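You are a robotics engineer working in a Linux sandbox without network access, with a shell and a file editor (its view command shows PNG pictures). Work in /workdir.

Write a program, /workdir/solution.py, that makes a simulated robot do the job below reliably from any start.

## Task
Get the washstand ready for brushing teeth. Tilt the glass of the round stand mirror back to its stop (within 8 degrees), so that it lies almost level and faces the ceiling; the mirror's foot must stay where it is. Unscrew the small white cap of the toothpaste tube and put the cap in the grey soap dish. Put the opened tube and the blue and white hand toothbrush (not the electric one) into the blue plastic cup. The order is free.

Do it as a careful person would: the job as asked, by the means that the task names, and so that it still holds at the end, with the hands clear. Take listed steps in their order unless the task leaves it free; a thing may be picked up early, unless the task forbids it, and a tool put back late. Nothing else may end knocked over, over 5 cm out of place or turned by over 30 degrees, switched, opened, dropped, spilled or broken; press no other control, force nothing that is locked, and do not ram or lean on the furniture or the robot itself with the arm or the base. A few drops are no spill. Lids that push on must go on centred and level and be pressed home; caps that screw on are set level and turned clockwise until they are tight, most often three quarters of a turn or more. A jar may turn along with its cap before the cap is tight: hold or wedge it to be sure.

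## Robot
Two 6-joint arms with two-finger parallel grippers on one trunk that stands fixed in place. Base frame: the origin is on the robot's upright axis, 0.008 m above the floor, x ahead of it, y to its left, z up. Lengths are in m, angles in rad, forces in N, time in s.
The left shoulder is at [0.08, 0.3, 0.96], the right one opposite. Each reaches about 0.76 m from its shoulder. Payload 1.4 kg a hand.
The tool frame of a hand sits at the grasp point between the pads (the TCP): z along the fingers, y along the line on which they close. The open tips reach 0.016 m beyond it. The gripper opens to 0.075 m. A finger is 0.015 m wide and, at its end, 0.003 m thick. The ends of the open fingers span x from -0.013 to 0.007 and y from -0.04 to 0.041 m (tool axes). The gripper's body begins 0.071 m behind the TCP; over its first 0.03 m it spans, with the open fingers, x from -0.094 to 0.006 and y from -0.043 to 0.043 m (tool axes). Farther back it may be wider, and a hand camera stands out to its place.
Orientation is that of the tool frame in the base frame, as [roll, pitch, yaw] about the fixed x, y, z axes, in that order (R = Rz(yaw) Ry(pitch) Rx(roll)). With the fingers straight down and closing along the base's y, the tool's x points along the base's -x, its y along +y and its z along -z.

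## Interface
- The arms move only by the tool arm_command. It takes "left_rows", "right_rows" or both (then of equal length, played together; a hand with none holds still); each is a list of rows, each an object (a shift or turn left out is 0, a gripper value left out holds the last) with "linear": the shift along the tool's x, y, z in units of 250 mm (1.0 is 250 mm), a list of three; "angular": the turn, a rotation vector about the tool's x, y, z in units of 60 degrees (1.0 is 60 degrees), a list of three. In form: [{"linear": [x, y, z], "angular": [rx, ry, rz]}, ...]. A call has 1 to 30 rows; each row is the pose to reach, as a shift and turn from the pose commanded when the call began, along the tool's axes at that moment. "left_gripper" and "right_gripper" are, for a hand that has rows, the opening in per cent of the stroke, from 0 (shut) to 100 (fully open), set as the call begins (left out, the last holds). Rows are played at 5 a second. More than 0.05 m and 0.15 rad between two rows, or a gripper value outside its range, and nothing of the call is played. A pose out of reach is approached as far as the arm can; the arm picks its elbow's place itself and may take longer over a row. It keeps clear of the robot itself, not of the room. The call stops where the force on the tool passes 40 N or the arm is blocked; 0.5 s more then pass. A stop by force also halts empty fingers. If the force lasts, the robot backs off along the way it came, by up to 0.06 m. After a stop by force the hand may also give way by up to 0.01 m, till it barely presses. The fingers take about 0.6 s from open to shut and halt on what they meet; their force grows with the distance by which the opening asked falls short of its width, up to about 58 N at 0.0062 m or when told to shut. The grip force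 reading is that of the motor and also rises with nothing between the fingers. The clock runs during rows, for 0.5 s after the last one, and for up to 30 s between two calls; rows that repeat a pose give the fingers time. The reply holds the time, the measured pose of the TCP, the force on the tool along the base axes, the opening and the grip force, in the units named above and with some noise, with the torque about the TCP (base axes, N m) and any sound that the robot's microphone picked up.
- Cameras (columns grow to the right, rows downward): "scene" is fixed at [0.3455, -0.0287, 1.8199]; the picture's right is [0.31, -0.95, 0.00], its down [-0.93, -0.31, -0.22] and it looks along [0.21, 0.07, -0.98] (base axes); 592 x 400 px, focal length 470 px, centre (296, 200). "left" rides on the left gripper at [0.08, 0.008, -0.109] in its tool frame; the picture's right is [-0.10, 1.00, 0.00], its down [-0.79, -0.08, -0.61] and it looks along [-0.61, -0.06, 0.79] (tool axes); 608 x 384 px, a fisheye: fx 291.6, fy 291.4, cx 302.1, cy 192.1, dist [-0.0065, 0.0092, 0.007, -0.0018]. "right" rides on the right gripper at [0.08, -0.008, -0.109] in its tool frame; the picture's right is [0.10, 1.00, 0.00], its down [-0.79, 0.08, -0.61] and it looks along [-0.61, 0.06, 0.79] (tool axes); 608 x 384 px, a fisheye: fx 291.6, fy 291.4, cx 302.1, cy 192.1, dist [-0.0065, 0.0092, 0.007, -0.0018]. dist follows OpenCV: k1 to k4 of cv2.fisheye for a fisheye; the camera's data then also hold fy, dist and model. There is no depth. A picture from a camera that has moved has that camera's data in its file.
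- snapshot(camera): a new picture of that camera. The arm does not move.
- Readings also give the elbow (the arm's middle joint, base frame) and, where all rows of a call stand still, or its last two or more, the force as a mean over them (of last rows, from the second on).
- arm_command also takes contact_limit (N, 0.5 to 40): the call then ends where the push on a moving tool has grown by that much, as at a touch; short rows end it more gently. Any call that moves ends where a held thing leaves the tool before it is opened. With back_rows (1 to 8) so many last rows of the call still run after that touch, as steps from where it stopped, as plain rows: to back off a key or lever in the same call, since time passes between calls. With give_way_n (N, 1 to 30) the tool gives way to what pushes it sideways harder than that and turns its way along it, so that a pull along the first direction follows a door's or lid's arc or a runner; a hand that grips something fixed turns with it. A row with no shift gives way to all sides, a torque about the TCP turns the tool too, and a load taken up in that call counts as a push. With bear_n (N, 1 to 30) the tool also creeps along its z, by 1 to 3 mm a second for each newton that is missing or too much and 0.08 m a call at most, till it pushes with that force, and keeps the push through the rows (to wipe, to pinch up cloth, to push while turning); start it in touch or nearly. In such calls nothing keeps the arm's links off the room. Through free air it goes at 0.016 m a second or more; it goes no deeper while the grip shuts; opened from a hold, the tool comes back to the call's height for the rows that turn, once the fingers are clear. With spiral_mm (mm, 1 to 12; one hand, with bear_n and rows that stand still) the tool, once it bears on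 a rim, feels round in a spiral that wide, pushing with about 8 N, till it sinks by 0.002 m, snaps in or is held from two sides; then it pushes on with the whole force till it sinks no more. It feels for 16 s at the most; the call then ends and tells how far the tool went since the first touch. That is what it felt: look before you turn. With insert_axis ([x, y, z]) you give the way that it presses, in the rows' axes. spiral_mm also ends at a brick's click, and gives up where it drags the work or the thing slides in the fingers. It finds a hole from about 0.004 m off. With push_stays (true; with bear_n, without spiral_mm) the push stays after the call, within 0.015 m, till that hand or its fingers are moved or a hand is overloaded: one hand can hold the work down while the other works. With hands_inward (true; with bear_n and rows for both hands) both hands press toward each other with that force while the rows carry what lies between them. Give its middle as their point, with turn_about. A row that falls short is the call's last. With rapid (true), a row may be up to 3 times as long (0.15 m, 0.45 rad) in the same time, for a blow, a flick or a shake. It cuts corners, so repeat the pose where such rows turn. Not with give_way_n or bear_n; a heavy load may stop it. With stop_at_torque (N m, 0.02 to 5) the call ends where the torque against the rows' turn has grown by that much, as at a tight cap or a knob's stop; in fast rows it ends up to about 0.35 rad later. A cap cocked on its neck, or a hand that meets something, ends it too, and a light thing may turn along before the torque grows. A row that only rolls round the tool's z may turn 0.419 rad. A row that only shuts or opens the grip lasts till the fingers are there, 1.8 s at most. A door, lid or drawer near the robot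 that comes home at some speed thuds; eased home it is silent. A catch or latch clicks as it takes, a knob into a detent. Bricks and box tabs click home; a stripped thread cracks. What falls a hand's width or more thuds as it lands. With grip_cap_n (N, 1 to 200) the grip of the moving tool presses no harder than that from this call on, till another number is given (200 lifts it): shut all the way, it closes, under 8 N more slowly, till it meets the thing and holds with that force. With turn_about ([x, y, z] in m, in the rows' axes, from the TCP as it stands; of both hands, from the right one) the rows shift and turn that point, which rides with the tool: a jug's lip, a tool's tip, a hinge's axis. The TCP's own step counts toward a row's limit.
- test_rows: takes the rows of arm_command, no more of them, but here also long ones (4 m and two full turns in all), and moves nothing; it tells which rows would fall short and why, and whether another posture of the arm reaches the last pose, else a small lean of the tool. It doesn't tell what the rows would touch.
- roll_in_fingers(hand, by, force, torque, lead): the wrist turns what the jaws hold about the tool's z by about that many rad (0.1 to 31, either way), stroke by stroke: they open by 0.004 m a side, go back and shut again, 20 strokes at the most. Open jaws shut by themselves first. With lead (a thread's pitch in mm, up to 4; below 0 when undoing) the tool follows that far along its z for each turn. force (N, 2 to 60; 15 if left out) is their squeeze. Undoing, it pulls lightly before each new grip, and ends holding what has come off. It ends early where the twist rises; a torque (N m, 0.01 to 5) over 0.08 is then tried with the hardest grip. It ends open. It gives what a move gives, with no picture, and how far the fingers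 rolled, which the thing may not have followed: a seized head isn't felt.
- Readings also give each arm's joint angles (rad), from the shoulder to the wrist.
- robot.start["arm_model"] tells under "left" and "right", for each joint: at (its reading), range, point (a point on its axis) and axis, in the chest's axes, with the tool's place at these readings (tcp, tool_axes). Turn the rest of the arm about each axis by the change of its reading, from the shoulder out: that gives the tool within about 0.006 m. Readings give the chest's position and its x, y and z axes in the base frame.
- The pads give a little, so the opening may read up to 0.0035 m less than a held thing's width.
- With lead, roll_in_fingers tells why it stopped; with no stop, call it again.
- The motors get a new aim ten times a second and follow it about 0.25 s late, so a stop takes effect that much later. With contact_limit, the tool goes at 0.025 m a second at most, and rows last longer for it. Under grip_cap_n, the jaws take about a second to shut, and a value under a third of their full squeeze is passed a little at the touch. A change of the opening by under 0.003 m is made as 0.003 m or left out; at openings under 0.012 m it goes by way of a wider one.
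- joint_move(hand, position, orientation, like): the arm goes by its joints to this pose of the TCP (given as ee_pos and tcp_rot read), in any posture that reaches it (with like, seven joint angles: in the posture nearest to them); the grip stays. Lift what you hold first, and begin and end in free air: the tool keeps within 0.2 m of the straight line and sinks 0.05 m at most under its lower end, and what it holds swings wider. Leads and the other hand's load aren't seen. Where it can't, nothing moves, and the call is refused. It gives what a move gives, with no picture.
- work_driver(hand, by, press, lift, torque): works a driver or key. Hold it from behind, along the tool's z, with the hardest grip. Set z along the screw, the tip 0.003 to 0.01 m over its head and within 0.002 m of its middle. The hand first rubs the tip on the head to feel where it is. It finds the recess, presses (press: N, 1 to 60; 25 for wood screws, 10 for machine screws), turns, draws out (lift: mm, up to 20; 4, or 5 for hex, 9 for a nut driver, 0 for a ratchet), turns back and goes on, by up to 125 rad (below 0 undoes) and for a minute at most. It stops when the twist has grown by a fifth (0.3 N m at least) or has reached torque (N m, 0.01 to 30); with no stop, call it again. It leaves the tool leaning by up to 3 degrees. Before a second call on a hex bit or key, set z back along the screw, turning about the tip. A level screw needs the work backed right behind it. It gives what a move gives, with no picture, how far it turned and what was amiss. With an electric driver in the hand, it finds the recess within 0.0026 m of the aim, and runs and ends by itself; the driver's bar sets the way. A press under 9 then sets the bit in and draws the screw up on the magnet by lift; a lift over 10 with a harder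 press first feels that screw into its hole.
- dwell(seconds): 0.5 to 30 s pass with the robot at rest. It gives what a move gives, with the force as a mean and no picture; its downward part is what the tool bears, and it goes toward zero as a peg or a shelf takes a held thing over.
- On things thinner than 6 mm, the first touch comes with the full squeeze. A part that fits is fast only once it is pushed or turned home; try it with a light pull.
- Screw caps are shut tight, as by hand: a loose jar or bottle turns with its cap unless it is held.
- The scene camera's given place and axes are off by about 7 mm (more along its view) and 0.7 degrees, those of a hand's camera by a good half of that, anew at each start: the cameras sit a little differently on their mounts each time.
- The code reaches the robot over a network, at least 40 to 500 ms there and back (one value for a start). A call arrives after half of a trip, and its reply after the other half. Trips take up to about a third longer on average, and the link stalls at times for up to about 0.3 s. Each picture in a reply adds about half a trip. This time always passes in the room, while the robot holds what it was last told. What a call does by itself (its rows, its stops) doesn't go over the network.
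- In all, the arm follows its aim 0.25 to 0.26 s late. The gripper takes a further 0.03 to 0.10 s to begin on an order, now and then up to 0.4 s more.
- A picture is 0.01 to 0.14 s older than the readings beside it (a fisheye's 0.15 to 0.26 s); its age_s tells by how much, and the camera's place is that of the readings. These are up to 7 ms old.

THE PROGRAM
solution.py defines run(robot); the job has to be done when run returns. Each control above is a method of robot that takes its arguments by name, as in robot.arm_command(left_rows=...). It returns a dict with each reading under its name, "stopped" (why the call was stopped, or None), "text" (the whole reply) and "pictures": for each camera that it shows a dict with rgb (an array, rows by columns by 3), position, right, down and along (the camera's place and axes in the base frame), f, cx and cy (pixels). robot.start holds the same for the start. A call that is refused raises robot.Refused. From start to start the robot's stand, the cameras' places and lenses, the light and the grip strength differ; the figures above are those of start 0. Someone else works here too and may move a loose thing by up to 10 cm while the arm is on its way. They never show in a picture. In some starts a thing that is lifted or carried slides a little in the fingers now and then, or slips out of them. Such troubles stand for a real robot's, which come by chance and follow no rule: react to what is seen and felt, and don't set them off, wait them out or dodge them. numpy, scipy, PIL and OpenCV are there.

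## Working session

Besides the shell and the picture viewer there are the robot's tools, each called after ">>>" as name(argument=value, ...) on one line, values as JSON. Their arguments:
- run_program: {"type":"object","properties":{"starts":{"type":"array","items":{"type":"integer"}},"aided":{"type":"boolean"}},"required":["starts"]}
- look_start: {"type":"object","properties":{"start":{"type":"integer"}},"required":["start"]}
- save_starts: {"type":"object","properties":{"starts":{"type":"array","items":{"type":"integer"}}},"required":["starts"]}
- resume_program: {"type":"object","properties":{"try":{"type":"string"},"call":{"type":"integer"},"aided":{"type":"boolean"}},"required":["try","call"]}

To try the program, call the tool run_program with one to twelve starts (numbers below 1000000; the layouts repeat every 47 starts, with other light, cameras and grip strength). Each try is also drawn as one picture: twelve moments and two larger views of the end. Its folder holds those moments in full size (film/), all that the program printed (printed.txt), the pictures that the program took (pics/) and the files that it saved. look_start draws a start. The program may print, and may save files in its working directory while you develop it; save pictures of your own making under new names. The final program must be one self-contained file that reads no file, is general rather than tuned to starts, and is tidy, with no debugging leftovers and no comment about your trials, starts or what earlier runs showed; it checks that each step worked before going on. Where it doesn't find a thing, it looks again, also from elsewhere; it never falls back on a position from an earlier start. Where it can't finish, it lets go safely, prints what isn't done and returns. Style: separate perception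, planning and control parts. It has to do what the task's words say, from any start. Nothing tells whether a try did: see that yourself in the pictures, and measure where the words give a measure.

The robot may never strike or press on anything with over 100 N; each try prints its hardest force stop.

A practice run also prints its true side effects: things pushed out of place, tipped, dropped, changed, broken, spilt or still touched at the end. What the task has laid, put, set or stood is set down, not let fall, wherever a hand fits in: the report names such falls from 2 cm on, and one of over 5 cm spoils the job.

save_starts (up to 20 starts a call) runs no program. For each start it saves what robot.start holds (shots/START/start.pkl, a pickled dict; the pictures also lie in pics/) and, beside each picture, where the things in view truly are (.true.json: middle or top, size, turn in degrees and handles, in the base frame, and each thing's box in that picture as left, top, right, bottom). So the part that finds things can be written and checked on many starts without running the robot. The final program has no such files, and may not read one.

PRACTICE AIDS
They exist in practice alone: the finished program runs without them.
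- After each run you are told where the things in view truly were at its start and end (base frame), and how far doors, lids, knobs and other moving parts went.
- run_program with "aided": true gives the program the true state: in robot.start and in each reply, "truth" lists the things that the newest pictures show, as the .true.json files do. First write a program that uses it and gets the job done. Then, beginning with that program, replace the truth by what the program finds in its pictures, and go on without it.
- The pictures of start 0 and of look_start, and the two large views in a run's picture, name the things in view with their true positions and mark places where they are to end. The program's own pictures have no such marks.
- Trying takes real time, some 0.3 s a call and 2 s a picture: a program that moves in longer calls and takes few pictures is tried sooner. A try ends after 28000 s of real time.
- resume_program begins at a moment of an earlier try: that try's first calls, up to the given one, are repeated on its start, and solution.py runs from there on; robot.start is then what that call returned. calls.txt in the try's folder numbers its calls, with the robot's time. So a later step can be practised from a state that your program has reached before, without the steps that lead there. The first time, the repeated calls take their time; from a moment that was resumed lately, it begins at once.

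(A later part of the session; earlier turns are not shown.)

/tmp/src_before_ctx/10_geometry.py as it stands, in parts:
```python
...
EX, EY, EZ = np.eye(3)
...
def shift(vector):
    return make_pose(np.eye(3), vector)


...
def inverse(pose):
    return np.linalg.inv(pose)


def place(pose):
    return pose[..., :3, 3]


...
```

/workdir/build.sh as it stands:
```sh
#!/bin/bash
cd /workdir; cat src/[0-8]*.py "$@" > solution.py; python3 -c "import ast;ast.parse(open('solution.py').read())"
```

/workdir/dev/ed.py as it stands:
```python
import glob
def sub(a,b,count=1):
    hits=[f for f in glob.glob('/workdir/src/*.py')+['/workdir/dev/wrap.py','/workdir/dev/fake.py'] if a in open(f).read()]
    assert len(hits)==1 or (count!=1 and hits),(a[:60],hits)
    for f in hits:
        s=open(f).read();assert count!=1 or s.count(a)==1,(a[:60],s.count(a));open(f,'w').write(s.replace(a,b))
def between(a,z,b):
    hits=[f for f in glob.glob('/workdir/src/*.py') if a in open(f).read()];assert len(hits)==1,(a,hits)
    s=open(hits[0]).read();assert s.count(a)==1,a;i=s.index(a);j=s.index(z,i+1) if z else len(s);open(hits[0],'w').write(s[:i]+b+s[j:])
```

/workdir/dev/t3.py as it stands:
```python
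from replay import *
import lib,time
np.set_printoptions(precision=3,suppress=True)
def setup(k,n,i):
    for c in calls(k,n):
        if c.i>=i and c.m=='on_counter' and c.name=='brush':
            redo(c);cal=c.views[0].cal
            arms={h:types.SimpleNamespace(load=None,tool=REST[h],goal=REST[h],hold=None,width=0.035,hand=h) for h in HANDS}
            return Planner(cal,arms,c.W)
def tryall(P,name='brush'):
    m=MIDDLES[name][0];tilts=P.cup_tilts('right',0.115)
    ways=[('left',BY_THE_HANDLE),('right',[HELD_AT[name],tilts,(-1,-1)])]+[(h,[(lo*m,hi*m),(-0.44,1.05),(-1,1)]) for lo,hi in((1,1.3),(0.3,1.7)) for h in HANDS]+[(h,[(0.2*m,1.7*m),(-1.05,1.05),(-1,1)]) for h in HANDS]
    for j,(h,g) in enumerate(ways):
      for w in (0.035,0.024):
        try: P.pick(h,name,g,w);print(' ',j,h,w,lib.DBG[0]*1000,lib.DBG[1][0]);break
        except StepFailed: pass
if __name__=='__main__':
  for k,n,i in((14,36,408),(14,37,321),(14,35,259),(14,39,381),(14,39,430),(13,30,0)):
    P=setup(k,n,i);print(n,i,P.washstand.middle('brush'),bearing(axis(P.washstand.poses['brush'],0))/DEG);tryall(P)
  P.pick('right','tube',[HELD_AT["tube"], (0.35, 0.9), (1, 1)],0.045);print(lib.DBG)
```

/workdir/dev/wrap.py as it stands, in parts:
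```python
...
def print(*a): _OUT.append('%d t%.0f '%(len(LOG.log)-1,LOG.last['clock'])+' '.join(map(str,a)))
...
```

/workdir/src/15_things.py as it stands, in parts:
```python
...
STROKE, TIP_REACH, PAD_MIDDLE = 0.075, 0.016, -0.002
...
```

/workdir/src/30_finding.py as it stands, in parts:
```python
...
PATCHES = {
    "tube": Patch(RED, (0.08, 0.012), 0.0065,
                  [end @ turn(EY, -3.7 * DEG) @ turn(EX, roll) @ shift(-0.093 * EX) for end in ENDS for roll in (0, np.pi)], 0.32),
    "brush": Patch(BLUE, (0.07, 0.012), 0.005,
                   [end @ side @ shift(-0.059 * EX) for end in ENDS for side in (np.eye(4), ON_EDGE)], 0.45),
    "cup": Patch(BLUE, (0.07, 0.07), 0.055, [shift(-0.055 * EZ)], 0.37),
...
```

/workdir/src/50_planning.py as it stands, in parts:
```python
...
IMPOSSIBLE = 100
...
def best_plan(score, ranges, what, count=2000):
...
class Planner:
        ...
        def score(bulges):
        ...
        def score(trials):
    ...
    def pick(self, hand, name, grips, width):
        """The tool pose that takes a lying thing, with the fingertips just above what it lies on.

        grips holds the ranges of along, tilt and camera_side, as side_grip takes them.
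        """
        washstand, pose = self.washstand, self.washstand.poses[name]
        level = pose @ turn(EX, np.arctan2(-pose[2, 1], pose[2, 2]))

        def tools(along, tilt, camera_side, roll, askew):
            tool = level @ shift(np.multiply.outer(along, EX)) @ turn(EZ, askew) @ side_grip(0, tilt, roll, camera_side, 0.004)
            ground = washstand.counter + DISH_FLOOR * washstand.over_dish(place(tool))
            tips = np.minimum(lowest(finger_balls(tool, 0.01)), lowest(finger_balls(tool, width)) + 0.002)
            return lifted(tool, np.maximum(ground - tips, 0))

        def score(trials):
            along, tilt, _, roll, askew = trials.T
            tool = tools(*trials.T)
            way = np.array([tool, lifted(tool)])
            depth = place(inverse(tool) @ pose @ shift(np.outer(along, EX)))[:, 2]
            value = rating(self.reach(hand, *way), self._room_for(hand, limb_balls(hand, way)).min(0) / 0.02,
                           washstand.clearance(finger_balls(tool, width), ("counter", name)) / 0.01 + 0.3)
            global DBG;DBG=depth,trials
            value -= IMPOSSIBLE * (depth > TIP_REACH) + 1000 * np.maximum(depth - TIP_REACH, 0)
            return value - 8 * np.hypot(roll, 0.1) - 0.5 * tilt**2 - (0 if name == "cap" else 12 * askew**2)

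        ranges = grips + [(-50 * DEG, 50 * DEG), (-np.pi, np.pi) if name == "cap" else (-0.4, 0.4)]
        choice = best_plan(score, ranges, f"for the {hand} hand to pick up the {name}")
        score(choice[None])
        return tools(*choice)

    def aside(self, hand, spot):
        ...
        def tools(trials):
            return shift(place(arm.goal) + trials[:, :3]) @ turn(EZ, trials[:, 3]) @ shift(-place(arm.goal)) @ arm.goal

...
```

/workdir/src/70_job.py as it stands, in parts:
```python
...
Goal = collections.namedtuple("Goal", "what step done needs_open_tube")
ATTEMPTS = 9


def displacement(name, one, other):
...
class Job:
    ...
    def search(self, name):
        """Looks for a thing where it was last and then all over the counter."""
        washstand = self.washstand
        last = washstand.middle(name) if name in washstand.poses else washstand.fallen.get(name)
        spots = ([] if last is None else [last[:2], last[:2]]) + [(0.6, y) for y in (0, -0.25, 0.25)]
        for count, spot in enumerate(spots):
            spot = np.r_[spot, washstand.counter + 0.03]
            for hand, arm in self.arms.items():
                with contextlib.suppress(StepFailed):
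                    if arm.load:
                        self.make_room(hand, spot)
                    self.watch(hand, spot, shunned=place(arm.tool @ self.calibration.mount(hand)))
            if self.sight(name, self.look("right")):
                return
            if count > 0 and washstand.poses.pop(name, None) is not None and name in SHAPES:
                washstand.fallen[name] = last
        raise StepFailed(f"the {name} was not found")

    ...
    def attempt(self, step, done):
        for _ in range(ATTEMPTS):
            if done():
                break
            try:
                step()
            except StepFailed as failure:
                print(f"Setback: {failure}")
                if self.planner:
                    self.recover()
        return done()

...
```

```bash
cd /workdir/dev && python3 - <<'E'
import sys;sys.path.insert(0,'/workdir/dev')
from ed import *
sub('''            depth = place(inverse(tool) @ pose @ shift(np.outer(along, EX)))[:, 2]
''','''            _, off_centre, depth = place(inverse(tool) @ pose @ shift(np.outer(along, EX))).T
            overlap = TIP_REACH - depth - np.abs(off_centre * np.tan(roll))
''')
sub('''("counter", name)) / 0.01 + 0.3)
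            global DBG;DBG=depth,trials
            value -= IMPOSSIBLE * (depth > TIP_REACH) + 1000 * np.maximum(depth - TIP_REACH, 0)
''','''("counter", name)) / 0.01 + 0.3,
                           (overlap - 0.002) / 0.002)
            global DBG;DBG=overlap,trials
''')
E
sed -i 's/(13,30,0)/(13,30,60)/' t3.py; sed -i "s/P.pick('right','tube'.*//" t3.py; OMP_NUM_THREADS=1 python3 t3.py | grep -v 0.024; python3 - <<'E'
import sys;sys.path.insert(0,'/workdir/dev')
from ed import *
sub('''            global DBG;DBG=overlap,trials
''','')
sub('''        choice = best_plan(score, ranges, f"for the {hand} hand to pick up the {name}")
        score(choice[None])
        return tools(*choice)
''','''        return tools(*best_plan(score, ranges, f"for the {hand} hand to pick up the {name}", count=4000))
''')
E
cat ../src/10_geometry.py
```

```text
36 408 [ 0.736 -0.15   0.779] 37.05830945313658
37 321 [ 0.696 -0.134  0.802] -61.16106382024368
  3 right 0.035 [12.] [ 0.104  0.937 -0.813  0.437  0.194]
  5 right 0.035 [12.] [ 0.062  0.844 -0.437  0.399  0.274]
  6 left 0.035 [12.] [ 0.019  0.956 -0.43   0.562  0.248]
  7 right 0.035 [12.] [ 0.062  0.8   -0.101  0.443  0.219]
35 259 [ 0.652 -0.022  0.786] -15.402656407900716
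  0 left 0.035 [5.964] [ 0.04   0.741 -0.422 -0.017 -0.018]
  2 left 0.035 [5.629] [ 0.096  0.868 -0.658 -0.155  0.043]
  3 right 0.035 [5.431] [ 0.095  0.838 -0.332  0.141  0.089]
  4 left 0.035 [6.148] [ 0.028  0.735 -0.347 -0.003 -0.004]
  5 right 0.035 [5.909] [ 0.028  0.738 -0.085  0.05   0.085]
  6 left 0.035 [6.046] [ 0.019  0.7   -0.082  0.001 -0.004]
  7 right 0.035 [6.055] [ 0.019  0.738 -0.558  0.047  0.075]
39 381 [ 0.639 -0.027  0.809] 69.28301304623977
  2 left 0.035 [12.] [ 0.124  0.444  0.781 -0.629  0.065]
  3 right 0.035 [12.] [ 0.099  0.933 -0.04  -0.057 -0.179]
  4 left 0.035 [12.] [ 0.162  0.3    0.842 -0.637  0.022]
  5 right 0.035 [12.] [ 0.069  0.886 -0.306 -0.045 -0.145]
  6 left 0.035 [12.] [ 0.162  0.302  0.922 -0.636  0.029]
  7 right 0.035 [12.] [ 0.068  0.886 -0.284 -0.043 -0.14 ]
39 430 [ 0.567 -0.16   0.787] -72.47554006205075
  0 left 0.035 [8.151] [ 0.04   0.786 -0.345  0.046  0.077]
  1 right 0.035 [3.943] [ 0.115 -0.239 -1.     0.269 -0.168]
  2 left 0.035 [6.033] [ 0.095  0.856 -0.428  0.308  0.06 ]
  3 right 0.035 [6.079] [ 0.124 -0.307  0.465  0.143  0.114]
  4 left 0.035 [8.053] [ 0.028  0.764 -0.448  0.038  0.071]
  5 right 0.035 [6.25] [ 0.142 -0.36   0.392  0.128  0.126]
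  6 left 0.035 [7.903] [ 0.019  0.738 -0.152  0.038  0.066]
  7 right 0.035 [6.262] [ 0.143 -0.369  0.012  0.129  0.129]
30 60 [ 0.463 -0.009  0.785] -85.98221842010848
  0 left 0.035 [4.293] [ 0.046  0.3   -0.394 -0.    -0.   ]
  1 right 0.035 [4.526] [ 0.122 -0.281 -1.     0.004  0.109]
  2 left 0.035 [4.456] [ 0.097  0.414 -0.348  0.006  0.001]
  3 right 0.035 [4.213] [ 0.116  0.243  0.804  0.011 -0.001]
  4 left 0.035 [4.366] [ 0.028  0.154 -0.496  0.006  0.003]
  5 right 0.035 [4.611] [ 0.16   0.076  0.649  0.003 -0.004]
  6 left 0.035 [4.472] [ 0.019  0.126 -0.502  0.001 -0.002]
  7 right 0.035 [4.625] [0.162 0.071 0.06  0.004 0.003]
"""Gets a washstand ready for brushing teeth with a two-armed robot.

The file has five parts: geometry, perception, planning, control and the job itself.
Poses are 4x4 matrices in the base frame; lengths are in m, angles in rad, forces in N.
"""
import collections
import contextlib
import functools

import cv2
import numpy as np
from scipy.spatial.transform import Rotation


class StepFailed(Exception):
    """A step did not have the effect that it was meant to have."""


# ======================================================================================
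# Geometry: poses and the arms' kinematics
# ======================================================================================

EX, EY, EZ = np.eye(3)
DEG = np.pi / 180
HANDS = ("left", "right")
SIDE = {"left": 1, "right": -1}
OTHER = {"left": "right", "right": "left"}


def unit(v):
    v = np.asarray(v, float)
    return v / (np.linalg.norm(v, axis=-1, keepdims=True) + 1e-12)


def make_pose(rot, pos):
    rot, pos = np.asarray(rot, float), np.asarray(pos, float)
    pose = np.zeros(np.broadcast_shapes(rot.shape[:-2], pos.shape[:-1]) + (4, 4))
    pose[..., :3, :3], pose[..., :3, 3], pose[..., 3, 3] = rot, pos, 1
    return pose


def shift(vector):
    return make_pose(np.eye(3), vector)


def turn(axis, angle=1.0):
    rotvec = np.asarray(axis, float) * np.asarray(angle, float)[..., None]
    rot = Rotation.from_rotvec(rotvec.reshape(-1, 3)).as_matrix()
    return make_pose(rot.reshape(rotvec.shape[:-1] + (3, 3)), np.zeros(3))


def nudge(six, about=(0, 0, 0)):
    """The motion that turns by six[3:] about a point and shifts by six[:3]."""
    about = np.asarray(about, float)
    return shift(about + six[:3]) @ turn(six[3:]) @ shift(-about)


def inverse(pose):
    return np.linalg.inv(pose)


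def place(pose):
    return pose[..., :3, 3]


def axis(pose, i):
    return pose[..., :3, i]


def apply(pose, points):
    """Points (n, 3) moved by one pose, or by each of many."""
    return np.atleast_2d(points) @ np.swapaxes(pose[..., :3, :3], -1, -2) + pose[..., None, :3, 3]


def difference(a, b):
    """Shift and rotation vector, in base axes, that take pose b to pose a."""
    return np.r_[place(a) - place(b), Rotation.from_matrix(a[:3, :3] @ b[:3, :3].T).as_rotvec()]


def aimed(z, y, pos=(0, 0, 0)):
    """The pose with this z axis whose y axis is nearest to y."""
    z, y = np.broadcast_arrays(unit(z), y)
    x = unit(np.cross(y, z))
    return make_pose(np.stack([x, np.cross(z, x), z], -1), pos)


def heading(angle):
    angle = np.asarray(angle, float)
    return np.stack([np.cos(angle), np.sin(angle), 0 * angle], -1)


def standing(foot, along, yaw):
    """The pose at the foot whose x axis points along and whose y axis is nearest to that yaw."""
    return aimed(along, heading(yaw), foot) @ turn(EY, -np.pi / 2)


def bearing(vector):
    return np.arctan2(vector[..., 1], vector[..., 0])


def skew(v):
    return np.cross(np.eye(3), np.asarray(v)[..., None, :])


def grid(*values):
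    """All combinations of the values, as one flat array for each argument."""
    return [g.ravel() for g in np.meshgrid(*values, indexing="ij")]


ARM_ROOT = {hand: np.array([0.06, 0.3 * SIDE[hand], 0.96]) for hand in HANDS}
SHOULDER_OUT, UPPER_ARM, WRIST_LINK, HAND_LENGTH, FINGER_OFFSET = 0.02, 0.264, 0.0741, 0.1662, 0.044
FOREARM, FOREARM_BEND = np.hypot(0.245, 0.06), np.arctan2(0.06, 0.245)
JOINT_LOW = np.array([-1.6, -0.8, 0.55, -1.35, 0.25, -2.0])
JOINT_HIGH = np.array([1.6, 1.9, 2.8, 1.52, 2.89, 2.0])


def arm_chain(hand, q):
    """The tool's pose and the places of elbow, fourth joint and fifth motor at the joint angles q.

    Both arms count their joints like the right one here.
    """
    q = np.asarray(q, float)
    out, across = heading(q[..., 0]), heading(q[..., 0] + np.pi / 2)
    q2, q3, q4, q5, q6 = (q[..., i, None] for i in range(1, 6))
    shoulder = ARM_ROOT[hand] + SHOULDER_OUT * out
    elbow = shoulder + UPPER_ARM * (np.sin(q2) * out + np.cos(q2) * EZ)
    lean = q2 + q3 - FOREARM_BEND
    fourth = elbow + FOREARM * (np.sin(lean) * out + np.cos(lean) * EZ)
    pitch = q2 + q3 + q4 - np.pi / 2
    ahead, up = np.cos(pitch) * out - np.sin(pitch) * EZ, np.sin(pitch) * out + np.cos(pitch) * EZ
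    wrist = fourth + WRIST_LINK * ahead
    z = np.sin(q5) * ahead + np.cos(q5) * across
    x = -np.cos(q6) * up - np.sin(q6) * np.cross(z, up)
    tool = make_pose(np.stack([x, np.cross(z, x), z], -1), wrist + HAND_LENGTH * z + FINGER_OFFSET * x)
    return tool, elbow, fourth, wrist + 0.05 * up


def arm_angles(hand, tool):
    """Joint angles for a tool pose, and how far the arm could still stretch (below 0: too far)."""
    x, z = axis(tool, 0), axis(tool, 2)
    wrist = place(tool) - HAND_LENGTH * z - FINGER_OFFSET * x - ARM_ROOT[hand]
    q1 = bearing(wrist)
    out, across = heading(q1), heading(q1 + np.pi / 2)
    pitch = np.arctan2(-z[..., 2], (z * out).sum(-1))
    q5 = np.arccos(np.clip((z * across).sum(-1), -1, 1))
    up = np.sin(pitch)[..., None] * out + np.cos(pitch)[..., None] * EZ
    q6 = np.arctan2(-(x * np.cross(z, up)).sum(-1), -(x * up).sum(-1))
    ahead = (wrist * out).sum(-1) - SHOULDER_OUT - WRIST_LINK * np.cos(pitch)
    above = wrist[..., 2] + WRIST_LINK * np.sin(pitch)
    span = np.hypot(ahead, above)
    at_shoulder = np.arccos(np.clip((UPPER_ARM**2 + span**2 - FOREARM**2) / (2 * UPPER_ARM * span), -1, 1))
    at_elbow = np.arccos(np.clip((UPPER_ARM**2 + FOREARM**2 - span**2) / (2 * UPPER_ARM * FOREARM), -1, 1))
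    q2 = np.arctan2(ahead, above) - at_shoulder
    q3 = np.pi - at_elbow + FOREARM_BEND
    return np.stack([q1, q2, q3, pitch + np.pi / 2 - q2 - q3, q5, q6], -1), UPPER_ARM + FOREARM - span


def arm_sag(q):
    """How far gravity bends each joint beyond its reading."""
    q2, q3, q4, q5 = (q[..., i] for i in range(1, 5))
    pitch = q2 + q3 + q4 - np.pi / 2
    upper, fore = UPPER_ARM * np.sin(q2), FOREARM * np.sin(q2 + q3 - FOREARM_BEND)
    hand = (WRIST_LINK + 0.08 * np.sin(q5)) * np.cos(pitch)
    return np.stack([0 * q2, 0.024 * (upper + 0.6 * fore + 0.4 * hand), 0.014 * (fore + 0.7 * hand),
                     0.037 * hand, 0.008 * np.cos(q5) * np.sin(pitch), 0 * q2], -1)


def maximise(score, low, high, count=2000, rounds=5, seed=0, start=None):
    """Random search in a box, narrowing round the best trials. Gives the best trial and its score."""
    rng = np.random.default_rng(seed)
    low, high = np.asarray(low, float), np.asarray(high, float)
    trials = rng.uniform(low, high, (count, len(low)))
    if start is not None:
        trials[0] = start
    scores = score(trials)
    for k in range(rounds):
        best = np.argsort(-scores)[:max(4, 32 >> k)]
        fresh = trials[rng.choice(best, max(count // 6, 200))]
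        steps = rng.normal(size=fresh.shape) * (rng.random(fresh.shape) < 0.6)
        fresh = np.clip(fresh + steps * (high - low) * 0.12 * 0.6**k, low, high)
        trials, scores = np.vstack([trials[best], fresh]), np.r_[scores[best], score(fresh)]
    return trials[scores.argmax()], scores.max()
```

```bash
cd /workdir/dev && python3 - <<'E'
import sys;sys.path.insert(0,'/workdir/dev')
from ed import *
sub('''            except StepFailed as failure:
                print(f"Setback: {failure}")''','''            except SETBACKS as failure:
                print(f"Setback: {failure}")''')
sub('''        for hand, arm in self.arms.items():
            with contextlib.suppress(StepFailed):
                if arm.load in PATCHES''','''        for hand, arm in self.arms.items():
            with contextlib.suppress(*SETBACKS):
                if arm.load in PATCHES''')
sub('''ATTEMPTS = 9
''','''ATTEMPTS = 9
SETBACKS = (StepFailed, ValueError, cv2.error)  # the last two come of pictures that show nothing usable
''')
E
cat drop2.py; cat drop.py; cd /workdir && ./build.sh dev/wrap.py dev/drop2.py && df -h /workdir | tail -1; du -sh runs
```

```text
_play=Driver._play
_AT=[]
def _play2(s,commands,**o):
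    if not _AT:
        rng=np.random.default_rng(int(LOG.start['pictures']['scene']['rgb'].sum()))
        _AT.extend([rng.integers(8,30),rng.integers(20,45),rng.integers(40,70),10**6])
    for h,p in commands.items():
        a=s.arms[h]
        if a.load=='brush' and len(p)>3 and not o:
            if _AT[0]<len(p):
                n=_AT.pop(0)+1;_play(s,{h:p[:n]});print('DROP',h,apply(a.tool@a.hold,MIDDLES[a.load])[0])
                s.open(h,a.width+0.03);s.wait(1.0);_play(s,{h:[a.commanded]*7},**{h+'_gripper':0});s._relax(h);raise StepFailed('dropped')
            _AT[0]-=len(p)
    _play(s,commands,**o)
Driver._play=_play2
ATTEMPTS=14
_play=Driver._play
_AT={}
def _play2(s,commands,**o):
    if not _AT:
        rng=np.random.default_rng(int(LOG.start['pictures']['scene']['rgb'].sum()))
        _AT.update({('tube',0):rng.integers(5,25),('cap',1):rng.integers(8,36),('tube',1):rng.integers(5,75),('brush',1):rng.integers(8,55)})
    for h,p in commands.items():
        a=s.arms[h]
        if a.load=='cap': _AT['open']=1
        k=(a.load,_AT.get('open',0))
        if k in _AT and len(p)>3 and not o:
            if _AT[k]<len(p):
                n=_AT.pop(k)+1;_play(s,{h:p[:n]});print('DROP',k,apply(a.tool@a.hold,MIDDLES[a.load])[0])
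                s.open(h,a.width+0.02);s.wait(1.0);_play(s,{h:[a.commanded]*7},**{h+'_gripper':0});s._relax(h);raise StepFailed('dropped')
            _AT[k]-=len(p)
    _play(s,commands,**o)
Driver._play=_play2
/dev/vda        252G  7.3G   74G   9% /
5.7G	runs
```

>>> run_program(starts=[35,37,38,39,40,41], aided=true)

```text
start 35: the program ran to its end; ended at 747 s after 281 calls; force stops 0; side effects: none; picture: runs/015_start35/film.png
truly, at the start (base frame, m): tilting mirror glass middle [0.618, 0.274, 0.9], turned to 0.0 degrees (shut 0.0, open 80.0); spare toothbrush middle [0.525, -0.059, 0.791], turned -89.0 degrees; plastic cup middle [0.669, -0.235, 0.832], turned -179.0 degrees; toothpaste tube middle [0.603, 0.006, 0.788], turned 169.0 degrees; stand mirror middle [0.618, 0.274, 0.842], turned -179.0 degrees; toothpaste tube cap middle [0.588, -0.07, 0.793], turned 169.0 degrees; soap dish middle [0.676, -0.095, 0.794], turned -179.0 degrees; right top drawer middle [0.7, -0.384, 0.635], slid to 0.0 (shut 0.0, open 0.38); nail brush middle [0.802, -0.383, 0.799], turned -159.0 degrees; sunday lid middle [0.827, -0.262, 0.808], turned to -0.0 degrees (shut 0.0, open 115.0); saturday lid middle [0.826, -0.232, 0.808], turned to -0.0 degrees (shut 0.0, open 115.0); friday lid middle [0.825, -0.202, 0.808], turned to -0.0 degrees (shut 0.0, open 115.0)
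truly, at the end (base frame, m): tilting mirror glass middle [0.618, 0.274, 0.9], turned to 80.0 degrees (shut 0.0, open 80.0); spare toothbrush middle [0.677, -0.215, 0.869], turned 78.0 degrees; plastic cup middle [0.668, -0.238, 0.832], turned -178.0 degrees; toothpaste tube middle [0.647, -0.251, 0.865], turned 118.0 degrees; stand mirror middle [0.618, 0.274, 0.842], turned -179.0 degrees
truly, parts that move: tilting mirror glass turns from 0 (shut) to 80 (open) degrees: 0 at the start, 0 to 80 on the way, 80 at the end; right top drawer slides from 0 (shut) to 380 (open) mm: 0 at the start, 0 to 0 on the way, 0 at the end; sunday lid turns from 0 (shut) to 115 (open) degrees: -0 at the start, -0 to -0 on the way, -0 at the end; saturday lid turns from 0 (shut) to 115 (open) degrees: -0 at the start, -0 to -0 on the way, -0 at the end; friday lid turns from 0 (shut) to 115 (open) degrees: -0 at the start, -0 to -0 on the way, -0 at the end; monday lid turns from 0 (shut) to 115 (open) degrees: -0 at the start, -0 to -0 on the way, -0 at the end; tuesday lid turns from 0 (shut) to 115 (open) degrees: -0 at the start, -0 to -0 on the way, -0 at the end; thursday lid turns from 0 (shut) to 115 (open) degrees: -0 at the start, -0 to -0 on the way, -0 at the end
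2 setbacks; 281 t747 The washstand is ready.

start 37: the program ran to its end; ended at 978 s after 387 calls; force stops 0; side effects: none; picture: runs/015_start37/film.png
truly, at the start (base frame, m): tilting mirror glass middle [0.61, 0.271, 0.891], turned to 0.0 degrees (shut 0.0, open 80.0); spare toothbrush middle [0.524, -0.063, 0.781], turned -88.0 degrees; plastic cup middle [0.671, -0.237, 0.823], turned -178.0 degrees; toothpaste tube middle [0.601, 0.004, 0.779], turned 170.0 degrees; stand mirror middle [0.61, 0.271, 0.832], turned -178.0 degrees; toothpaste tube cap middle [0.587, -0.073, 0.784], turned 170.0 degrees; soap dish middle [0.675, -0.096, 0.785], turned -178.0 degrees; right top drawer middle [0.705, -0.385, 0.625], slid to 0.0 (shut 0.0, open 0.38); nail brush middle [0.807, -0.381, 0.79], turned -158.0 degrees; sunday lid middle [0.829, -0.26, 0.799], turned to -0.0 degrees (shut 0.0, open 115.0); saturday lid middle [0.828, -0.23, 0.799], turned to -0.0 degrees (shut 0.0, open 115.0); friday lid middle [0.826, -0.2, 0.799], turned to -0.0 degrees (shut 0.0, open 115.0)
truly, at the end (base frame, m): tilting mirror glass middle [0.61, 0.271, 0.891], turned to 80.0 degrees (shut 0.0, open 80.0); spare toothbrush middle [0.645, -0.246, 0.86], turned -141.0 degrees; plastic cup middle [0.67, -0.237, 0.823], turned -177.0 degrees; toothpaste tube middle [0.694, -0.24, 0.855], turned -103.0 degrees; stand mirror middle [0.61, 0.271, 0.832], turned -178.0 degrees
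truly, parts that move: tilting mirror glass turns from 0 (shut) to 80 (open) degrees: 0 at the start, 0 to 80 on the way, 80 at the end; right top drawer slides from 0 (shut) to 380 (open) mm: 0 at the start, 0 to 0 on the way, 0 at the end; sunday lid turns from 0 (shut) to 115 (open) degrees: -0 at the start, -0 to -0 on the way, -0 at the end; saturday lid turns from 0 (shut) to 115 (open) degrees: -0 at the start, -0 to -0 on the way, -0 at the end; friday lid turns from 0 (shut) to 115 (open) degrees: -0 at the start, -0 to -0 on the way, -0 at the end; monday lid turns from 0 (shut) to 115 (open) degrees: -0 at the start, -0 to -0 on the way, -0 at the end; tuesday lid turns from 0 (shut) to 115 (open) degrees: -0 at the start, -0 to -0 on the way, -0 at the end; thursday lid turns from 0 (shut) to 115 (open) degrees: -0 at the start, -0 to -0 on the way, -0 at the end
4 setbacks; 387 t978 The washstand is ready.

start 38: the program ran to its end; ended at 1214 s after 468 calls; force stops 0; side effects: none; picture: runs/015_start38/film.png
truly, at the start (base frame, m): tilting mirror glass middle [0.627, 0.219, 0.901], turned to 0.0 degrees (shut 0.0, open 80.0); spare toothbrush middle [0.527, -0.112, 0.792], turned -90.0 degrees; plastic cup middle [0.667, -0.291, 0.833], turned -180.0 degrees; toothpaste tube middle [0.607, -0.048, 0.789], turned 168.0 degrees; stand mirror middle [0.627, 0.219, 0.843], turned -180.0 degrees; toothpaste tube cap middle [0.59, -0.125, 0.794], turned 168.0 degrees; soap dish middle [0.677, -0.151, 0.795], turned -180.0 degrees; right top drawer middle [0.696, -0.441, 0.635], slid to 0.0 (shut 0.0, open 0.38); nail brush middle [0.798, -0.441, 0.8], turned -160.0 degrees; saturday lid middle [0.824, -0.291, 0.809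], turned to -0.0 degrees (shut 0.0, open 115.0); sunday lid middle [0.824, -0.321, 0.809], turned to -0.0 degrees (shut 0.0, open 115.0); friday lid middle [0.824, -0.261, 0.809], turned to -0.0 degrees (shut 0.0, open 115.0); thursday lid middle [0.824, -0.231, 0.809], turned to -0.0 degrees (shut 0.0, open 115.0); wednesday lid middle [0.824, -0.201, 0.809], turned to -0.0 degrees (shut 0.0, open 115.0); weekly pill box middle [0.827, -0.231, 0.795], turned -180.0 degrees
truly, at the end (base frame, m): tilting mirror glass middle [0.627, 0.218, 0.901], turned to 80.0 degrees (shut 0.0, open 80.0); spare toothbrush middle [0.656, -0.277, 0.873], turned 130.0 degrees; plastic cup middle [0.668, -0.291, 0.833], turned -180.0 degrees; toothpaste tube middle [0.647, -0.301, 0.866], turned -64.0 degrees
truly, parts that move: tilting mirror glass turns from 0 (shut) to 80 (open) degrees: 0 at the start, 0 to 80 on the way, 80 at the end; right top drawer slides from 0 (shut) to 380 (open) mm: 0 at the start, 0 to 0 on the way, 0 at the end; saturday lid turns from 0 (shut) to 115 (open) degrees: -0 at the start, -0 to -0 on the way, -0 at the end; sunday lid turns from 0 (shut) to 115 (open) degrees: -0 at the start, -0 to -0 on the way, -0 at the end; friday lid turns from 0 (shut) to 115 (open) degrees: -0 at the start, -0 to -0 on the way, -0 at the end; thursday lid turns from 0 (shut) to 115 (open) degrees: -0 at the start, -0 to -0 on the way, -0 at the end; wednesday lid turns from 0 (shut) to 115 (open) degrees: -0 at the start, -0 to -0 on the way, -0 at the end; tuesday lid turns from 0 (shut) to 115 (open) degrees: -0 at the start, -0 to -0 on the way, -0 at the end
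6 setbacks; 468 t1213 The washstand is ready.

start 39: the program ran to its end; ended at 1613 s after 552 calls; force stops 0; side effects: none; picture: runs/015_start39/film.png
truly, at the start (base frame, m): tilting mirror glass middle [0.579, 0.303, 0.898], turned to 0.0 degrees (shut 0.0, open 80.0); spare toothbrush middle [0.507, -0.034, 0.788], turned -85.0 degrees; plastic cup middle [0.662, -0.202, 0.83], turned -175.0 degrees; toothpaste tube middle [0.581, 0.036, 0.785], turned 172.0 degrees; stand mirror middle [0.579, 0.303, 0.839], turned -175.0 degrees; toothpaste tube cap middle [0.571, -0.042, 0.79], turned 172.0 degrees; soap dish middle [0.66, -0.061, 0.792], turned -175.0 degrees; right top drawer middle [0.703, -0.348, 0.632], slid to 0.0 (shut 0.0, open 0.38); nail brush middle [0.804, -0.34, 0.797], turned -155.0 degrees; sponge middle [0.778, 0.089, 0.796]; sunday lid middle [0.821, -0.218, 0.805], turned to -0.0 degrees (shut 0.0, open 115.0); saturday lid middle [0.819, -0.188, 0.805], turned to -0.0 degrees (shut 0.0, open 115.0)
truly, at the end (base frame, m): tilting mirror glass middle [0.579, 0.303, 0.898], turned to 80.0 degrees (shut 0.0, open 80.0); spare toothbrush middle [0.66, -0.182, 0.871], turned 66.0 degrees; plastic cup middle [0.662, -0.202, 0.83], turned -174.0 degrees; toothpaste tube middle [0.679, -0.185, 0.862], turned -45.0 degrees; stand mirror middle [0.579, 0.303, 0.839], turned -175.0 degrees
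truly, parts that move: tilting mirror glass turns from 0 (shut) to 80 (open) degrees: 0 at the start, 0 to 80 on the way, 80 at the end; right top drawer slides from 0 (shut) to 380 (open) mm: 0 at the start, 0 to 0 on the way, 0 at the end; sunday lid turns from 0 (shut) to 115 (open) degrees: -0 at the start, -0 to -0 on the way, -0 at the end; saturday lid turns from 0 (shut) to 115 (open) degrees: -0 at the start, -0 to -0 on the way, -0 at the end; monday lid turns from 0 (shut) to 115 (open) degrees: -0 at the start, -0 to -0 on the way, -0 at the end; tuesday lid turns from 0 (shut) to 115 (open) degrees: -0 at the start, -0 to -0 on the way, -0 at the end; wednesday lid turns from 0 (shut) to 115 (open) degrees: -0 at the start, -0 to -0 on the way, -0 at the end; thursday lid turns from 0 (shut) to 115 (open) degrees: -0 at the start, -0 to -0 on the way, -0 at the end
9 setbacks; 552 t1613 The washstand is ready.

start 40: the program ran to its end; ended at 1339 s after 488 calls; force stops 0; side effects: beaker tipped; beaker was pushed out of place; picture: runs/015_start40/film.png
truly, at the start (base frame, m): tilting mirror glass middle [0.574, 0.246, 0.891], turned to 0.0 degrees (shut 0.0, open 80.0); spare toothbrush middle [0.486, -0.088, 0.782], turned -88.0 degrees; plastic cup middle [0.633, -0.263, 0.823], turned -178.0 degrees; toothpaste tube middle [0.563, -0.022, 0.779], turned 170.0 degrees; stand mirror middle [0.574, 0.246, 0.833], turned -178.0 degrees; toothpaste tube cap middle [0.549, -0.099, 0.784], turned 170.0 degrees; soap dish middle [0.638, -0.122, 0.785], turned -178.0 degrees; right top drawer middle [0.666, -0.411, 0.626], slid to 0.0 (shut 0.0, open 0.38); nail brush middle [0.768, -0.408, 0.79], turned -158.0 degrees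; sunday lid middle [0.791, -0.287, 0.799], turned to -0.0 degrees (shut 0.0, open 115.0); saturday lid middle [0.79, -0.257, 0.799], turned to -0.0 degrees (shut 0.0, open 115.0); friday lid middle [0.789, -0.227, 0.799], turned to -0.0 degrees (shut 0.0, open 115.0); thursday lid middle [0.787, -0.197, 0.799], turned to -0.0 degrees (shut 0.0, open 115.0); weekly pill box middle [0.79, -0.197, 0.785], turned -178.0 degrees; wednesday lid middle [0.786, -0.167, 0.799], turned to -0.0 degrees (shut 0.0, open 115.0); tuesday lid middle [0.785, -0.137, 0.799], turned to -0.0 degrees (shut 0.0, open 115.0)
truly, at the end (base frame, m): tilting mirror glass middle [0.574, 0.246, 0.891], turned to 80.0 degrees (shut 0.0, open 80.0); spare toothbrush middle [0.679, -0.214, 0.782], turned 22.0 degrees; plastic cup middle [0.504, -0.241, 0.806], turned 37.0 degrees; toothpaste tube middle [0.492, -0.208, 0.784], turned 17.0 degrees; stand mirror middle [0.574, 0.246, 0.833], turned -177.0 degrees
truly, parts that move: tilting mirror glass turns from 0 (shut) to 80 (open) degrees: 0 at the start, 0 to 80 on the way, 80 at the end; right top drawer slides from 0 (shut) to 380 (open) mm: 0 at the start, 0 to 0 on the way, 0 at the end; sunday lid turns from 0 (shut) to 115 (open) degrees: -0 at the start, -0 to -0 on the way, -0 at the end; saturday lid turns from 0 (shut) to 115 (open) degrees: -0 at the start, -0 to -0 on the way, -0 at the end; friday lid turns from 0 (shut) to 115 (open) degrees: -0 at the start, -0 to -0 on the way, -0 at the end; thursday lid turns from 0 (shut) to 115 (open) degrees: -0 at the start, -0 to -0 on the way, -0 at the end; wednesday lid turns from 0 (shut) to 115 (open) degrees: -0 at the start, -0 to -0 on the way, -0 at the end; tuesday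 lid turns from 0 (shut) to 115 (open) degrees: -0 at the start, -0 to -0 on the way, -0 at the end
14 setbacks; 488 t1339 Not done: putting the brush in the cup

start 41: the program ran to its end; ended at 1009 s after 435 calls; force stops 0; side effects: none; picture: runs/015_start41/film.png
truly, at the start (base frame, m): tilting mirror glass middle [0.579, 0.259, 0.889], turned to 0.0 degrees (shut 0.0, open 80.0); spare toothbrush middle [0.48, -0.072, 0.779], turned -90.0 degrees; plastic cup middle [0.62, -0.251, 0.821], turned -180.0 degrees; toothpaste tube middle [0.559, -0.008, 0.777], turned 168.0 degrees; stand mirror middle [0.579, 0.259, 0.83], turned -180.0 degrees; toothpaste tube cap middle [0.543, -0.085, 0.782], turned 168.0 degrees; soap dish middle [0.63, -0.111, 0.783], turned -180.0 degrees; right top drawer middle [0.649, -0.401, 0.623], slid to 0.0 (shut 0.0, open 0.38); nail brush middle [0.751, -0.401, 0.788], turned -160.0 degrees; sunday lid middle [0.777, -0.281, 0.797], turned to -0.0 degrees (shut 0.0, open 115.0); saturday lid middle [0.777, -0.251, 0.797], turned to -0.0 degrees (shut 0.0, open 115.0); friday lid middle [0.777, -0.221, 0.797], turned to -0.0 degrees (shut 0.0, open 115.0); thursday lid middle [0.777, -0.191, 0.797], turned to -0.0 degrees (shut 0.0, open 115.0); weekly pill box middle [0.78, -0.191, 0.783], turned -180.0 degrees; wednesday lid middle [0.777, -0.161, 0.797], turned to -0.0 degrees (shut 0.0, open 115.0); tuesday lid middle [0.777, -0.131, 0.797], turned to -0.0 degrees (shut 0.0, open 115.0)
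truly, at the end (base frame, m): tilting mirror glass middle [0.579, 0.258, 0.889], turned to 80.0 degrees (shut 0.0, open 80.0); spare toothbrush middle [0.636, -0.229, 0.87], turned 99.0 degrees; plastic cup middle [0.621, -0.251, 0.821], turned -180.0 degrees; toothpaste tube middle [0.609, -0.26, 0.848], turned 129.0 degrees; stand mirror middle [0.579, 0.258, 0.83], turned -180.0 degrees
truly, parts that move: tilting mirror glass turns from 0 (shut) to 80 (open) degrees: 0 at the start, 0 to 80 on the way, 80 at the end; right top drawer slides from 0 (shut) to 380 (open) mm: 0 at the start, 0 to 0 on the way, 0 at the end; sunday lid turns from 0 (shut) to 115 (open) degrees: -0 at the start, -0 to -0 on the way, -0 at the end; saturday lid turns from 0 (shut) to 115 (open) degrees: -0 at the start, -0 to -0 on the way, -0 at the end; friday lid turns from 0 (shut) to 115 (open) degrees: -0 at the start, -0 to -0 on the way, -0 at the end; thursday lid turns from 0 (shut) to 115 (open) degrees: -0 at the start, -0 to -0 on the way, -0 at the end; wednesday lid turns from 0 (shut) to 115 (open) degrees: -0 at the start, -0 to -0 on the way, -0 at the end; tuesday lid turns from 0 (shut) to 115 (open) degrees: -0 at the start, -0 to -0 on the way, -0 at the end
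4 setbacks; 435 t1009 The washstand is ready.
```

```bash
cd /workdir && for n in 35 37 38 39 41; do echo == $n; grep -E "Setback|DROP| NO |TEXT" runs/015_start$n/out.txt | cut -c1-130; done; echo == 40; awk '$1>205' runs/015_start40/out.txt | cut -c1-140 | head -60
```

```text
== 35
244 t624 DROP right [ 0.631  -0.0934  0.9314]
248 t634 Setback: dropped
264 t679 DROP right [ 0.6634 -0.216   0.9336]
268 t688 Setback: dropped
278 t723   on_counter brush NO 0.00/0.00 
== 37
224 t509 DROP left [ 0.5593 -0.0515  0.8277]
228 t518 Setback: dropped
245 t575 Setback: the brush was not seen at its place
300 t732 DROP right [ 0.5993 -0.0794  0.9162]
304 t741 Setback: dropped
370 t915 DROP right [ 0.64   -0.2438  0.9828]
371 t916   TEXT arm_command heard: thud
374 t923 Setback: dropped
384 t956   on_counter brush NO 0.00/0.00 
== 38
223 t540 Setback: the brush has slid in the left hand
229 t558 DROP left [ 0.5945 -0.0688  0.859 ]
233 t567 Setback: dropped
293 t728 DROP right [ 0.6567 -0.1234  0.939 ]
297 t737 Setback: dropped
330 t835   in_hand brush NO 0.25/0.44 [ 0.709 -0.152  0.838] err [-5.  1. -2.] off [-0. -0. -1.] slid 0.0
344 t879 Setback: the brush had to be laid anew
375 t968 DROP left [ 0.5648 -0.1838  0.8346]
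379 t977 Setback: dropped
414 t1085 Setback: the brush has slid in the left hand
== 39
254 t586 DROP right [ 0.5977 -0.0487  0.8955]
258 t594 Setback: dropped
310 t750 DROP right [ 0.6027 -0.1505  0.9661]
311 t752   TEXT arm_command heard: thud
314 t760 Setback: dropped
346 t852   TEXT arm_command stopped in row 1 (left hand): the held thing left the tool; the commanded pose is now the measured one
347 t853 Setback: a move ended early: stopped in row 1 (left hand): the held thing left the tool; the commanded pose is now the me
394 t997 DROP right [ 0.6474 -0.2114  0.9478]
398 t1006 Setback: dropped
408 t1038   on_counter brush NO 0.00/0.00 
408 t1038   in_cup brush NO 0.43/0.43 [ 0.645 -0.184  0.872] err [-15.  -2.   1.] off [ 0. -0. -0.]
413 t1060   on_counter brush NO 0.00/0.00 
413 t1060   in_cup brush NO 0.25/0.25 [ 0.639 -0.216  0.873] err [-21. -34.   2.] off [0. 0. 0.]
418 t1082   on_counter brush NO 0.00/0.00 
418 t1082   in_cup brush NO 0.13/0.13 [ 0.638 -0.212  0.873] err [-22. -30.   2.] off [ 0. -0.  0.]
423 t1100   on_counter brush NO 0.00/0.00 
423 t1100   in_cup brush NO 0.33/0.33 [ 0.687 -0.203  0.873] err [ 27. -21.   2.] off [ 0. -0. -0.]
428 t1117   on_counter brush NO 0.00/0.00 
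428 t1117   in_cup brush NO 0.13/0.13 [ 0.638 -0.212  0.873] err [-22. -30.   2.] off [ 0. -0. -0.]
428 t1117 Setback: the brush was not found
437 t1151   on_counter brush NO 0.00/0.00 
437 t1151   in_cup brush NO 0.42/0.42 [ 0.646 -0.183  0.872] err [-14.  -1.   1.] off [ 0. -0. -0.]
442 t1174   on_counter brush NO 0.00/0.00 
442 t1174   in_cup brush NO 0.36/0.36 [ 0.637 -0.21   0.873] err [-23. -28.   2.] off [ 0. -0. -0.]
447 t1195   on_counter brush NO 0.00/0.00 
447 t1195   in_cup brush NO 0.13/0.13 [ 0.638 -0.212  0.873] err [-22. -30.   2.] off [ 0. -0. -0.]
452 t1208   on_counter brush NO 0.00/0.00 
452 t1208   in_cup brush NO 0.32/0.32 [ 0.667 -0.177  0.873] err [7. 5. 2.] off [-0. -0. -0.]
458 t1231   on_counter brush NO 0.00/0.00 
458 t1231   in_cup brush NO 0.13/0.13 [ 0.639 -0.212  0.873] err [-21. -30.   2.] off [ 0. -0.  0.]
458 t1231 Setback: the brush was not found
466 t1263   on_counter brush NO 0.00/0.00 
466 t1263   in_cup brush NO 0.43/0.43 [ 0.644 -0.181  0.873] err [-16.   1.   2.] off [-0.  0.  0.]
471 t1285   on_counter brush NO 0.00/0.00 
471 t1285   in_cup brush NO 0.34/0.34 [ 0.638 -0.213  0.873] err [-22. -31.   2.] off [ 0. -0. -0.]
476 t1307   on_counter brush NO 0.00/0.00 
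476 t1307   in_cup brush NO 0.23/0.23 [ 0.682 -0.218  0.873] err [ 22. -36.   2.] off [ 0.  0. -0.]
481 t1324   on_counter brush NO 0.00/0.00 
481 t1324   in_cup brush NO 0.29/0.29 [ 0.68  -0.217  0.873] err [ 20. -35.   2.] off [-0.  0.  0.]
486 t1342   on_counter brush NO 0.00/0.00 
486 t1342   in_cup brush NO 0.13/0.13 [ 0.638 -0.212  0.873] err [-22. -30.   2.] off [-0.  0.  0.]
486 t1342 Setback: the brush was not found
494 t1374   on_counter brush NO 0.00/0.00 
494 t1374   in_cup brush NO 0.44/0.44 [ 0.644 -0.181  0.872] err [-16.   1.   1.] off [-0.  0. -0.]
499 t1396   on_counter brush NO 0.00/0.00 
499 t1396   in_cup brush NO 0.36/0.36 [ 0.638 -0.195  0.873] err [-22. -13.   2.] off [ 1. -1.  0.]
504 t1417   on_counter brush NO 0.00/0.00 
504 t1417   in_cup brush NO 0.13/0.13 [ 0.638 -0.212  0.873] err [-22. -30.   2.] off [-0.  0.  0.]
509 t1437   on_counter brush NO 0.00/0.00 
509 t1437   in_cup brush NO 0.25/0.25 [ 0.663 -0.23   0.872] err [  3. -48.   1.] off [-0.  0. -0.]
514 t1455   on_counter brush NO 0.00/0.00 
514 t1455   in_cup brush NO 0.13/0.13 [ 0.638 -0.212  0.873] err [-22. -30.   2.] off [ 0. -0.  0.]
514 t1455 Setback: the brush was not found
522 t1486   on_counter brush NO 0.00/0.00 
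522 t1486   in_cup brush NO 0.42/0.42 [ 0.646 -0.183  0.872] err [-14.  -1.   1.] off [ 0. -0. -0.]
527 t1508   on_counter brush NO 0.00/0.00 
527 t1508   in_cup brush NO 0.35/0.35 [ 0.638 -0.216  0.873] err [-22. -34.   2.] off [ 1. -0.  0.]
532 t1528   on_counter brush NO 0.00/0.00 
532 t1528   in_cup brush NO 0.13/0.13 [ 0.639 -0.212  0.873] err [-21. -30.   2.] off [0. 0. 0.]
537 t1545   on_counter brush NO 0.00/0.00 
537 t1545   in_cup brush NO 0.27/0.27 [ 0.683 -0.217  0.873] err [ 23. -35.   2.] off [ 0. -0. -0.]
542 t1562   on_counter brush NO 0.00/0.00 
542 t1562   in_cup brush NO 0.13/0.13 [ 0.638 -0.212  0.873] err [-22. -30.   2.] off [-0.  0. -0.]
542 t1562 Setback: the brush was not found
550 t1594   on_counter brush NO 0.00/0.00 
== 41
228 t472 DROP left [ 0.5448 -0.0389  0.8326]
232 t481 Setback: dropped
281 t617 DROP right [ 0.5775 -0.1612  0.9754]
282 t619   TEXT arm_command heard: thud
285 t625 Setback: dropped
340 t777 DROP right [ 0.5941 -0.1064  0.9336]
344 t784 Setback: dropped
377 t871   in_hand brush NO 0.14/0.45 [ 0.588 -0.046  0.84 ] err [-1. -4. -8.] off [ 2. -0. -1.] slid 0.0
388 t901 Setback: the brush has slid in the left hand
== 40
210 t425   on_counter brush ok 0.60/0.49 [ 0.487 -0.088  0.778] err [ 1. -0. -4.] off [ 1. -1.  0.]
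219 t437   enter left  [-0.2 -0.2  1.1] F [-0.7, 1.2, 3.3] w 0.0354 0.1
222 t444   grip left  [ 1.1 -1.2  3.8] F [0.5, 0.7, 2.3] w 0.0143 16.0
226 t446   in_hand brush ok 0.45/0.50 [ 0.485 -0.084  0.824] err [-0.  1. -4.] off [ 1. -0.  0.] slid 3.0
235 t474   in_hand brush ok 0.60/0.54 [ 0.559 -0.007  0.847] err [ 0. -2. -3.] off [1. 0. 1.] slid 2.2
239 t480   enter right  [ 0.5 -0.1  0.3] F [-7.1, -1.7, 1.6] w 0.0354 0.0
241 t485   grip right  [3.7 0.6 0.3] F [1.6, -0.2, 1.0] w 0.0061 38.0
246 t489   in_hand brush ok 0.63/0.65 [ 0.56  -0.005  0.848] err [ 1. -1. -3.] off [-0. -0.  1.] slid 3.0
249 t510 DROP right [ 0.5815 -0.0567  0.8889]
253 t518 Setback: dropped
262 t546   on_counter brush ok 0.64/0.57 [ 0.615 -0.05   0.777] err [ 1.  2. -5.] off [-1.  2. -0.]
271 t579   on_counter brush ok 0.46/0.42 [ 0.615 -0.051  0.779] err [ 1.  1. -3.] off [ 0. -2.  1.]
275 t589   enter left  [-0.1  0.3  0.2] F [-8.5, 7.7, 2.3] w 0.035 0.1
278 t595   grip left  [ 3.4 -1.   2.5] F [3.9, -3.5, 0.6] w 0.0139 16.0
282 t598   in_hand brush ok 0.42/0.51 [ 0.609 -0.052  0.823] err [-0.  2. -3.] off [-0. -0.  1.] slid 3.5
290 t621   in_hand brush ok 0.59/0.56 [ 0.55  -0.04   0.851] err [ 0. -1. -3.] off [1. 0. 1.] slid 7.1
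300 t634   enter right  [ 0.6  0.3 -0.3] F [4.6, 0.7, -1.3] w 0.035 0.0
302 t639   grip right  [-1.5 -0.1 -0.4] F [4.8, 2.4, 0.3] w 0.0065 45.7
307 t643   in_hand brush ok 0.62/0.64 [ 0.551 -0.04   0.851] err [ 1. -1. -3.] off [-0.  0.  1.] slid 3.4
313 t667   on_counter cup ok 0.59/0.59 [ 0.633 -0.262  0.823] err [1. 1. 0.] off [ 1. -0. -1.]
313 t667   in_hand brush ok 0.62/0.64 [ 0.564 -0.249  0.992] err [ 3. -3.  1.] off [ 0. -0. -1.] slid 3.9
314 t672 DROP right [ 0.578  -0.255   1.0041]
315 t674   TEXT arm_command heard: thud, thud
318 t680 Setback: dropped
327 t708   on_counter brush ok 0.64/0.64 [ 0.668 -0.19   0.779] err [ 3. -3. -2.] off [-1.  1. -1.]
336 t748   on_counter brush ok 0.48/0.51 [ 0.668 -0.19   0.779] err [ 3. -3. -2.] off [-2.  2. -2.]
349 t768   enter right  [9.2 0.3 9.3] F [-0.1, 0.0, 4.3] w 0.036 1.6
352 t773   grip right  [13.1  0.  16.3] F [0.2, -1.0, 4.7] w 0.0177 16.4
356 t776   in_hand brush NO 0.35/0.42 [ 0.667 -0.194  0.781] err [-1.  2. -1.] off [-0. -0. -1.] slid 0.0
371 t809   enter right  [ 7.7 -4.6 18.3] F [-1.9, 3.2, 13.5] w 0.0126 16.9
374 t819 Setback: the brush had to be laid anew
380 t834   on_counter brush ok 0.65/0.60 [ 0.669 -0.193  0.778] err [ 1.  3. -4.] off [-0.  1. -1.]
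388 t872   on_counter brush ok 0.47/0.46 [ 0.668 -0.194  0.778] err [ 0.  2. -4.] off [-1.  0. -2.]
398 t886   enter right  [2.2 0.4 3.4] F [-5.1, 0.7, 10.3] w 0.0343 0.1
401 t891   grip right  [ 2.3 -1.7  4. ] F [-5.3, -0.5, 9.2] w 0.0126 17.3
402 t893   TEXT arm_command stopped in row 4 (right hand): the held thing left the tool; the commanded pose is now the measured one
403 t894 Setback: a move ended early: stopped in row 4 (right hand): the held thing left the tool; the commanded pose is now the measured on
412 t924   on_counter brush ok 0.68/0.62 [ 0.68  -0.213  0.777] err [ 1.  1. -5.] off [ 1.  1. -0.]
415 t943 Setback: no hand can get at the brush
421 t968   on_counter brush ok 0.68/0.62 [ 0.68  -0.213  0.777] err [ 1.  1. -5.] off [1. 1. 0.]
423 t985 Setback: no hand can get at the brush
429 t1010   on_counter brush ok 0.68/0.61 [ 0.68  -0.213  0.777] err [ 1.  1. -5.] off [ 0.  1. -0.]
431 t1028 Setback: no hand can get at the brush
437 t1054   on_counter brush ok 0.68/0.61 [ 0.68  -0.213  0.777] err [ 1.  1. -5.] off [1. 1. 0.]
439 t1072 Setback: no hand can get at the brush
445 t1097   on_counter brush ok 0.68/0.62 [ 0.68  -0.213  0.777] err [ 1.  1. -5.] off [ 0.  1. -0.]
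447 t1114 Setback: no hand can get at the brush
453 t1138   on_counter brush ok 0.68/0.62 [ 0.68  -0.213  0.777] err [ 1.  1. -5.] off [ 0.  1. -0.]
455 t1155 Setback: no hand can get at the brush
461 t1180   on_counter brush ok 0.68/0.62 [ 0.68  -0.213  0.777] err [ 1.  1. -5.] off [ 1.  1. -0.]
463 t1197 Setback: no hand can get at the brush
469 t1223   on_counter brush ok 0.68/0.62 [ 0.68  -0.213  0.777] err [ 1.  1. -5.] off [ 0.  1. -0.]
471 t1241 Setback: no hand can get at the brush
477 t1266   on_counter brush ok 0.68/0.62 [ 0.68  -0.213  0.777] err [ 1.  1. -5.] off [ 0.  1. -1.]
479 t1284 Setback: no hand can get at the brush
485 t1310   on_counter brush ok 0.68/0.62 [ 0.68  -0.213  0.776] err [ 1.  1. -6.] off [-0.  1. -1.]
487 t1327 Setback: no hand can get at the brush
488 t1339 Not done: putting the brush in the cup
```

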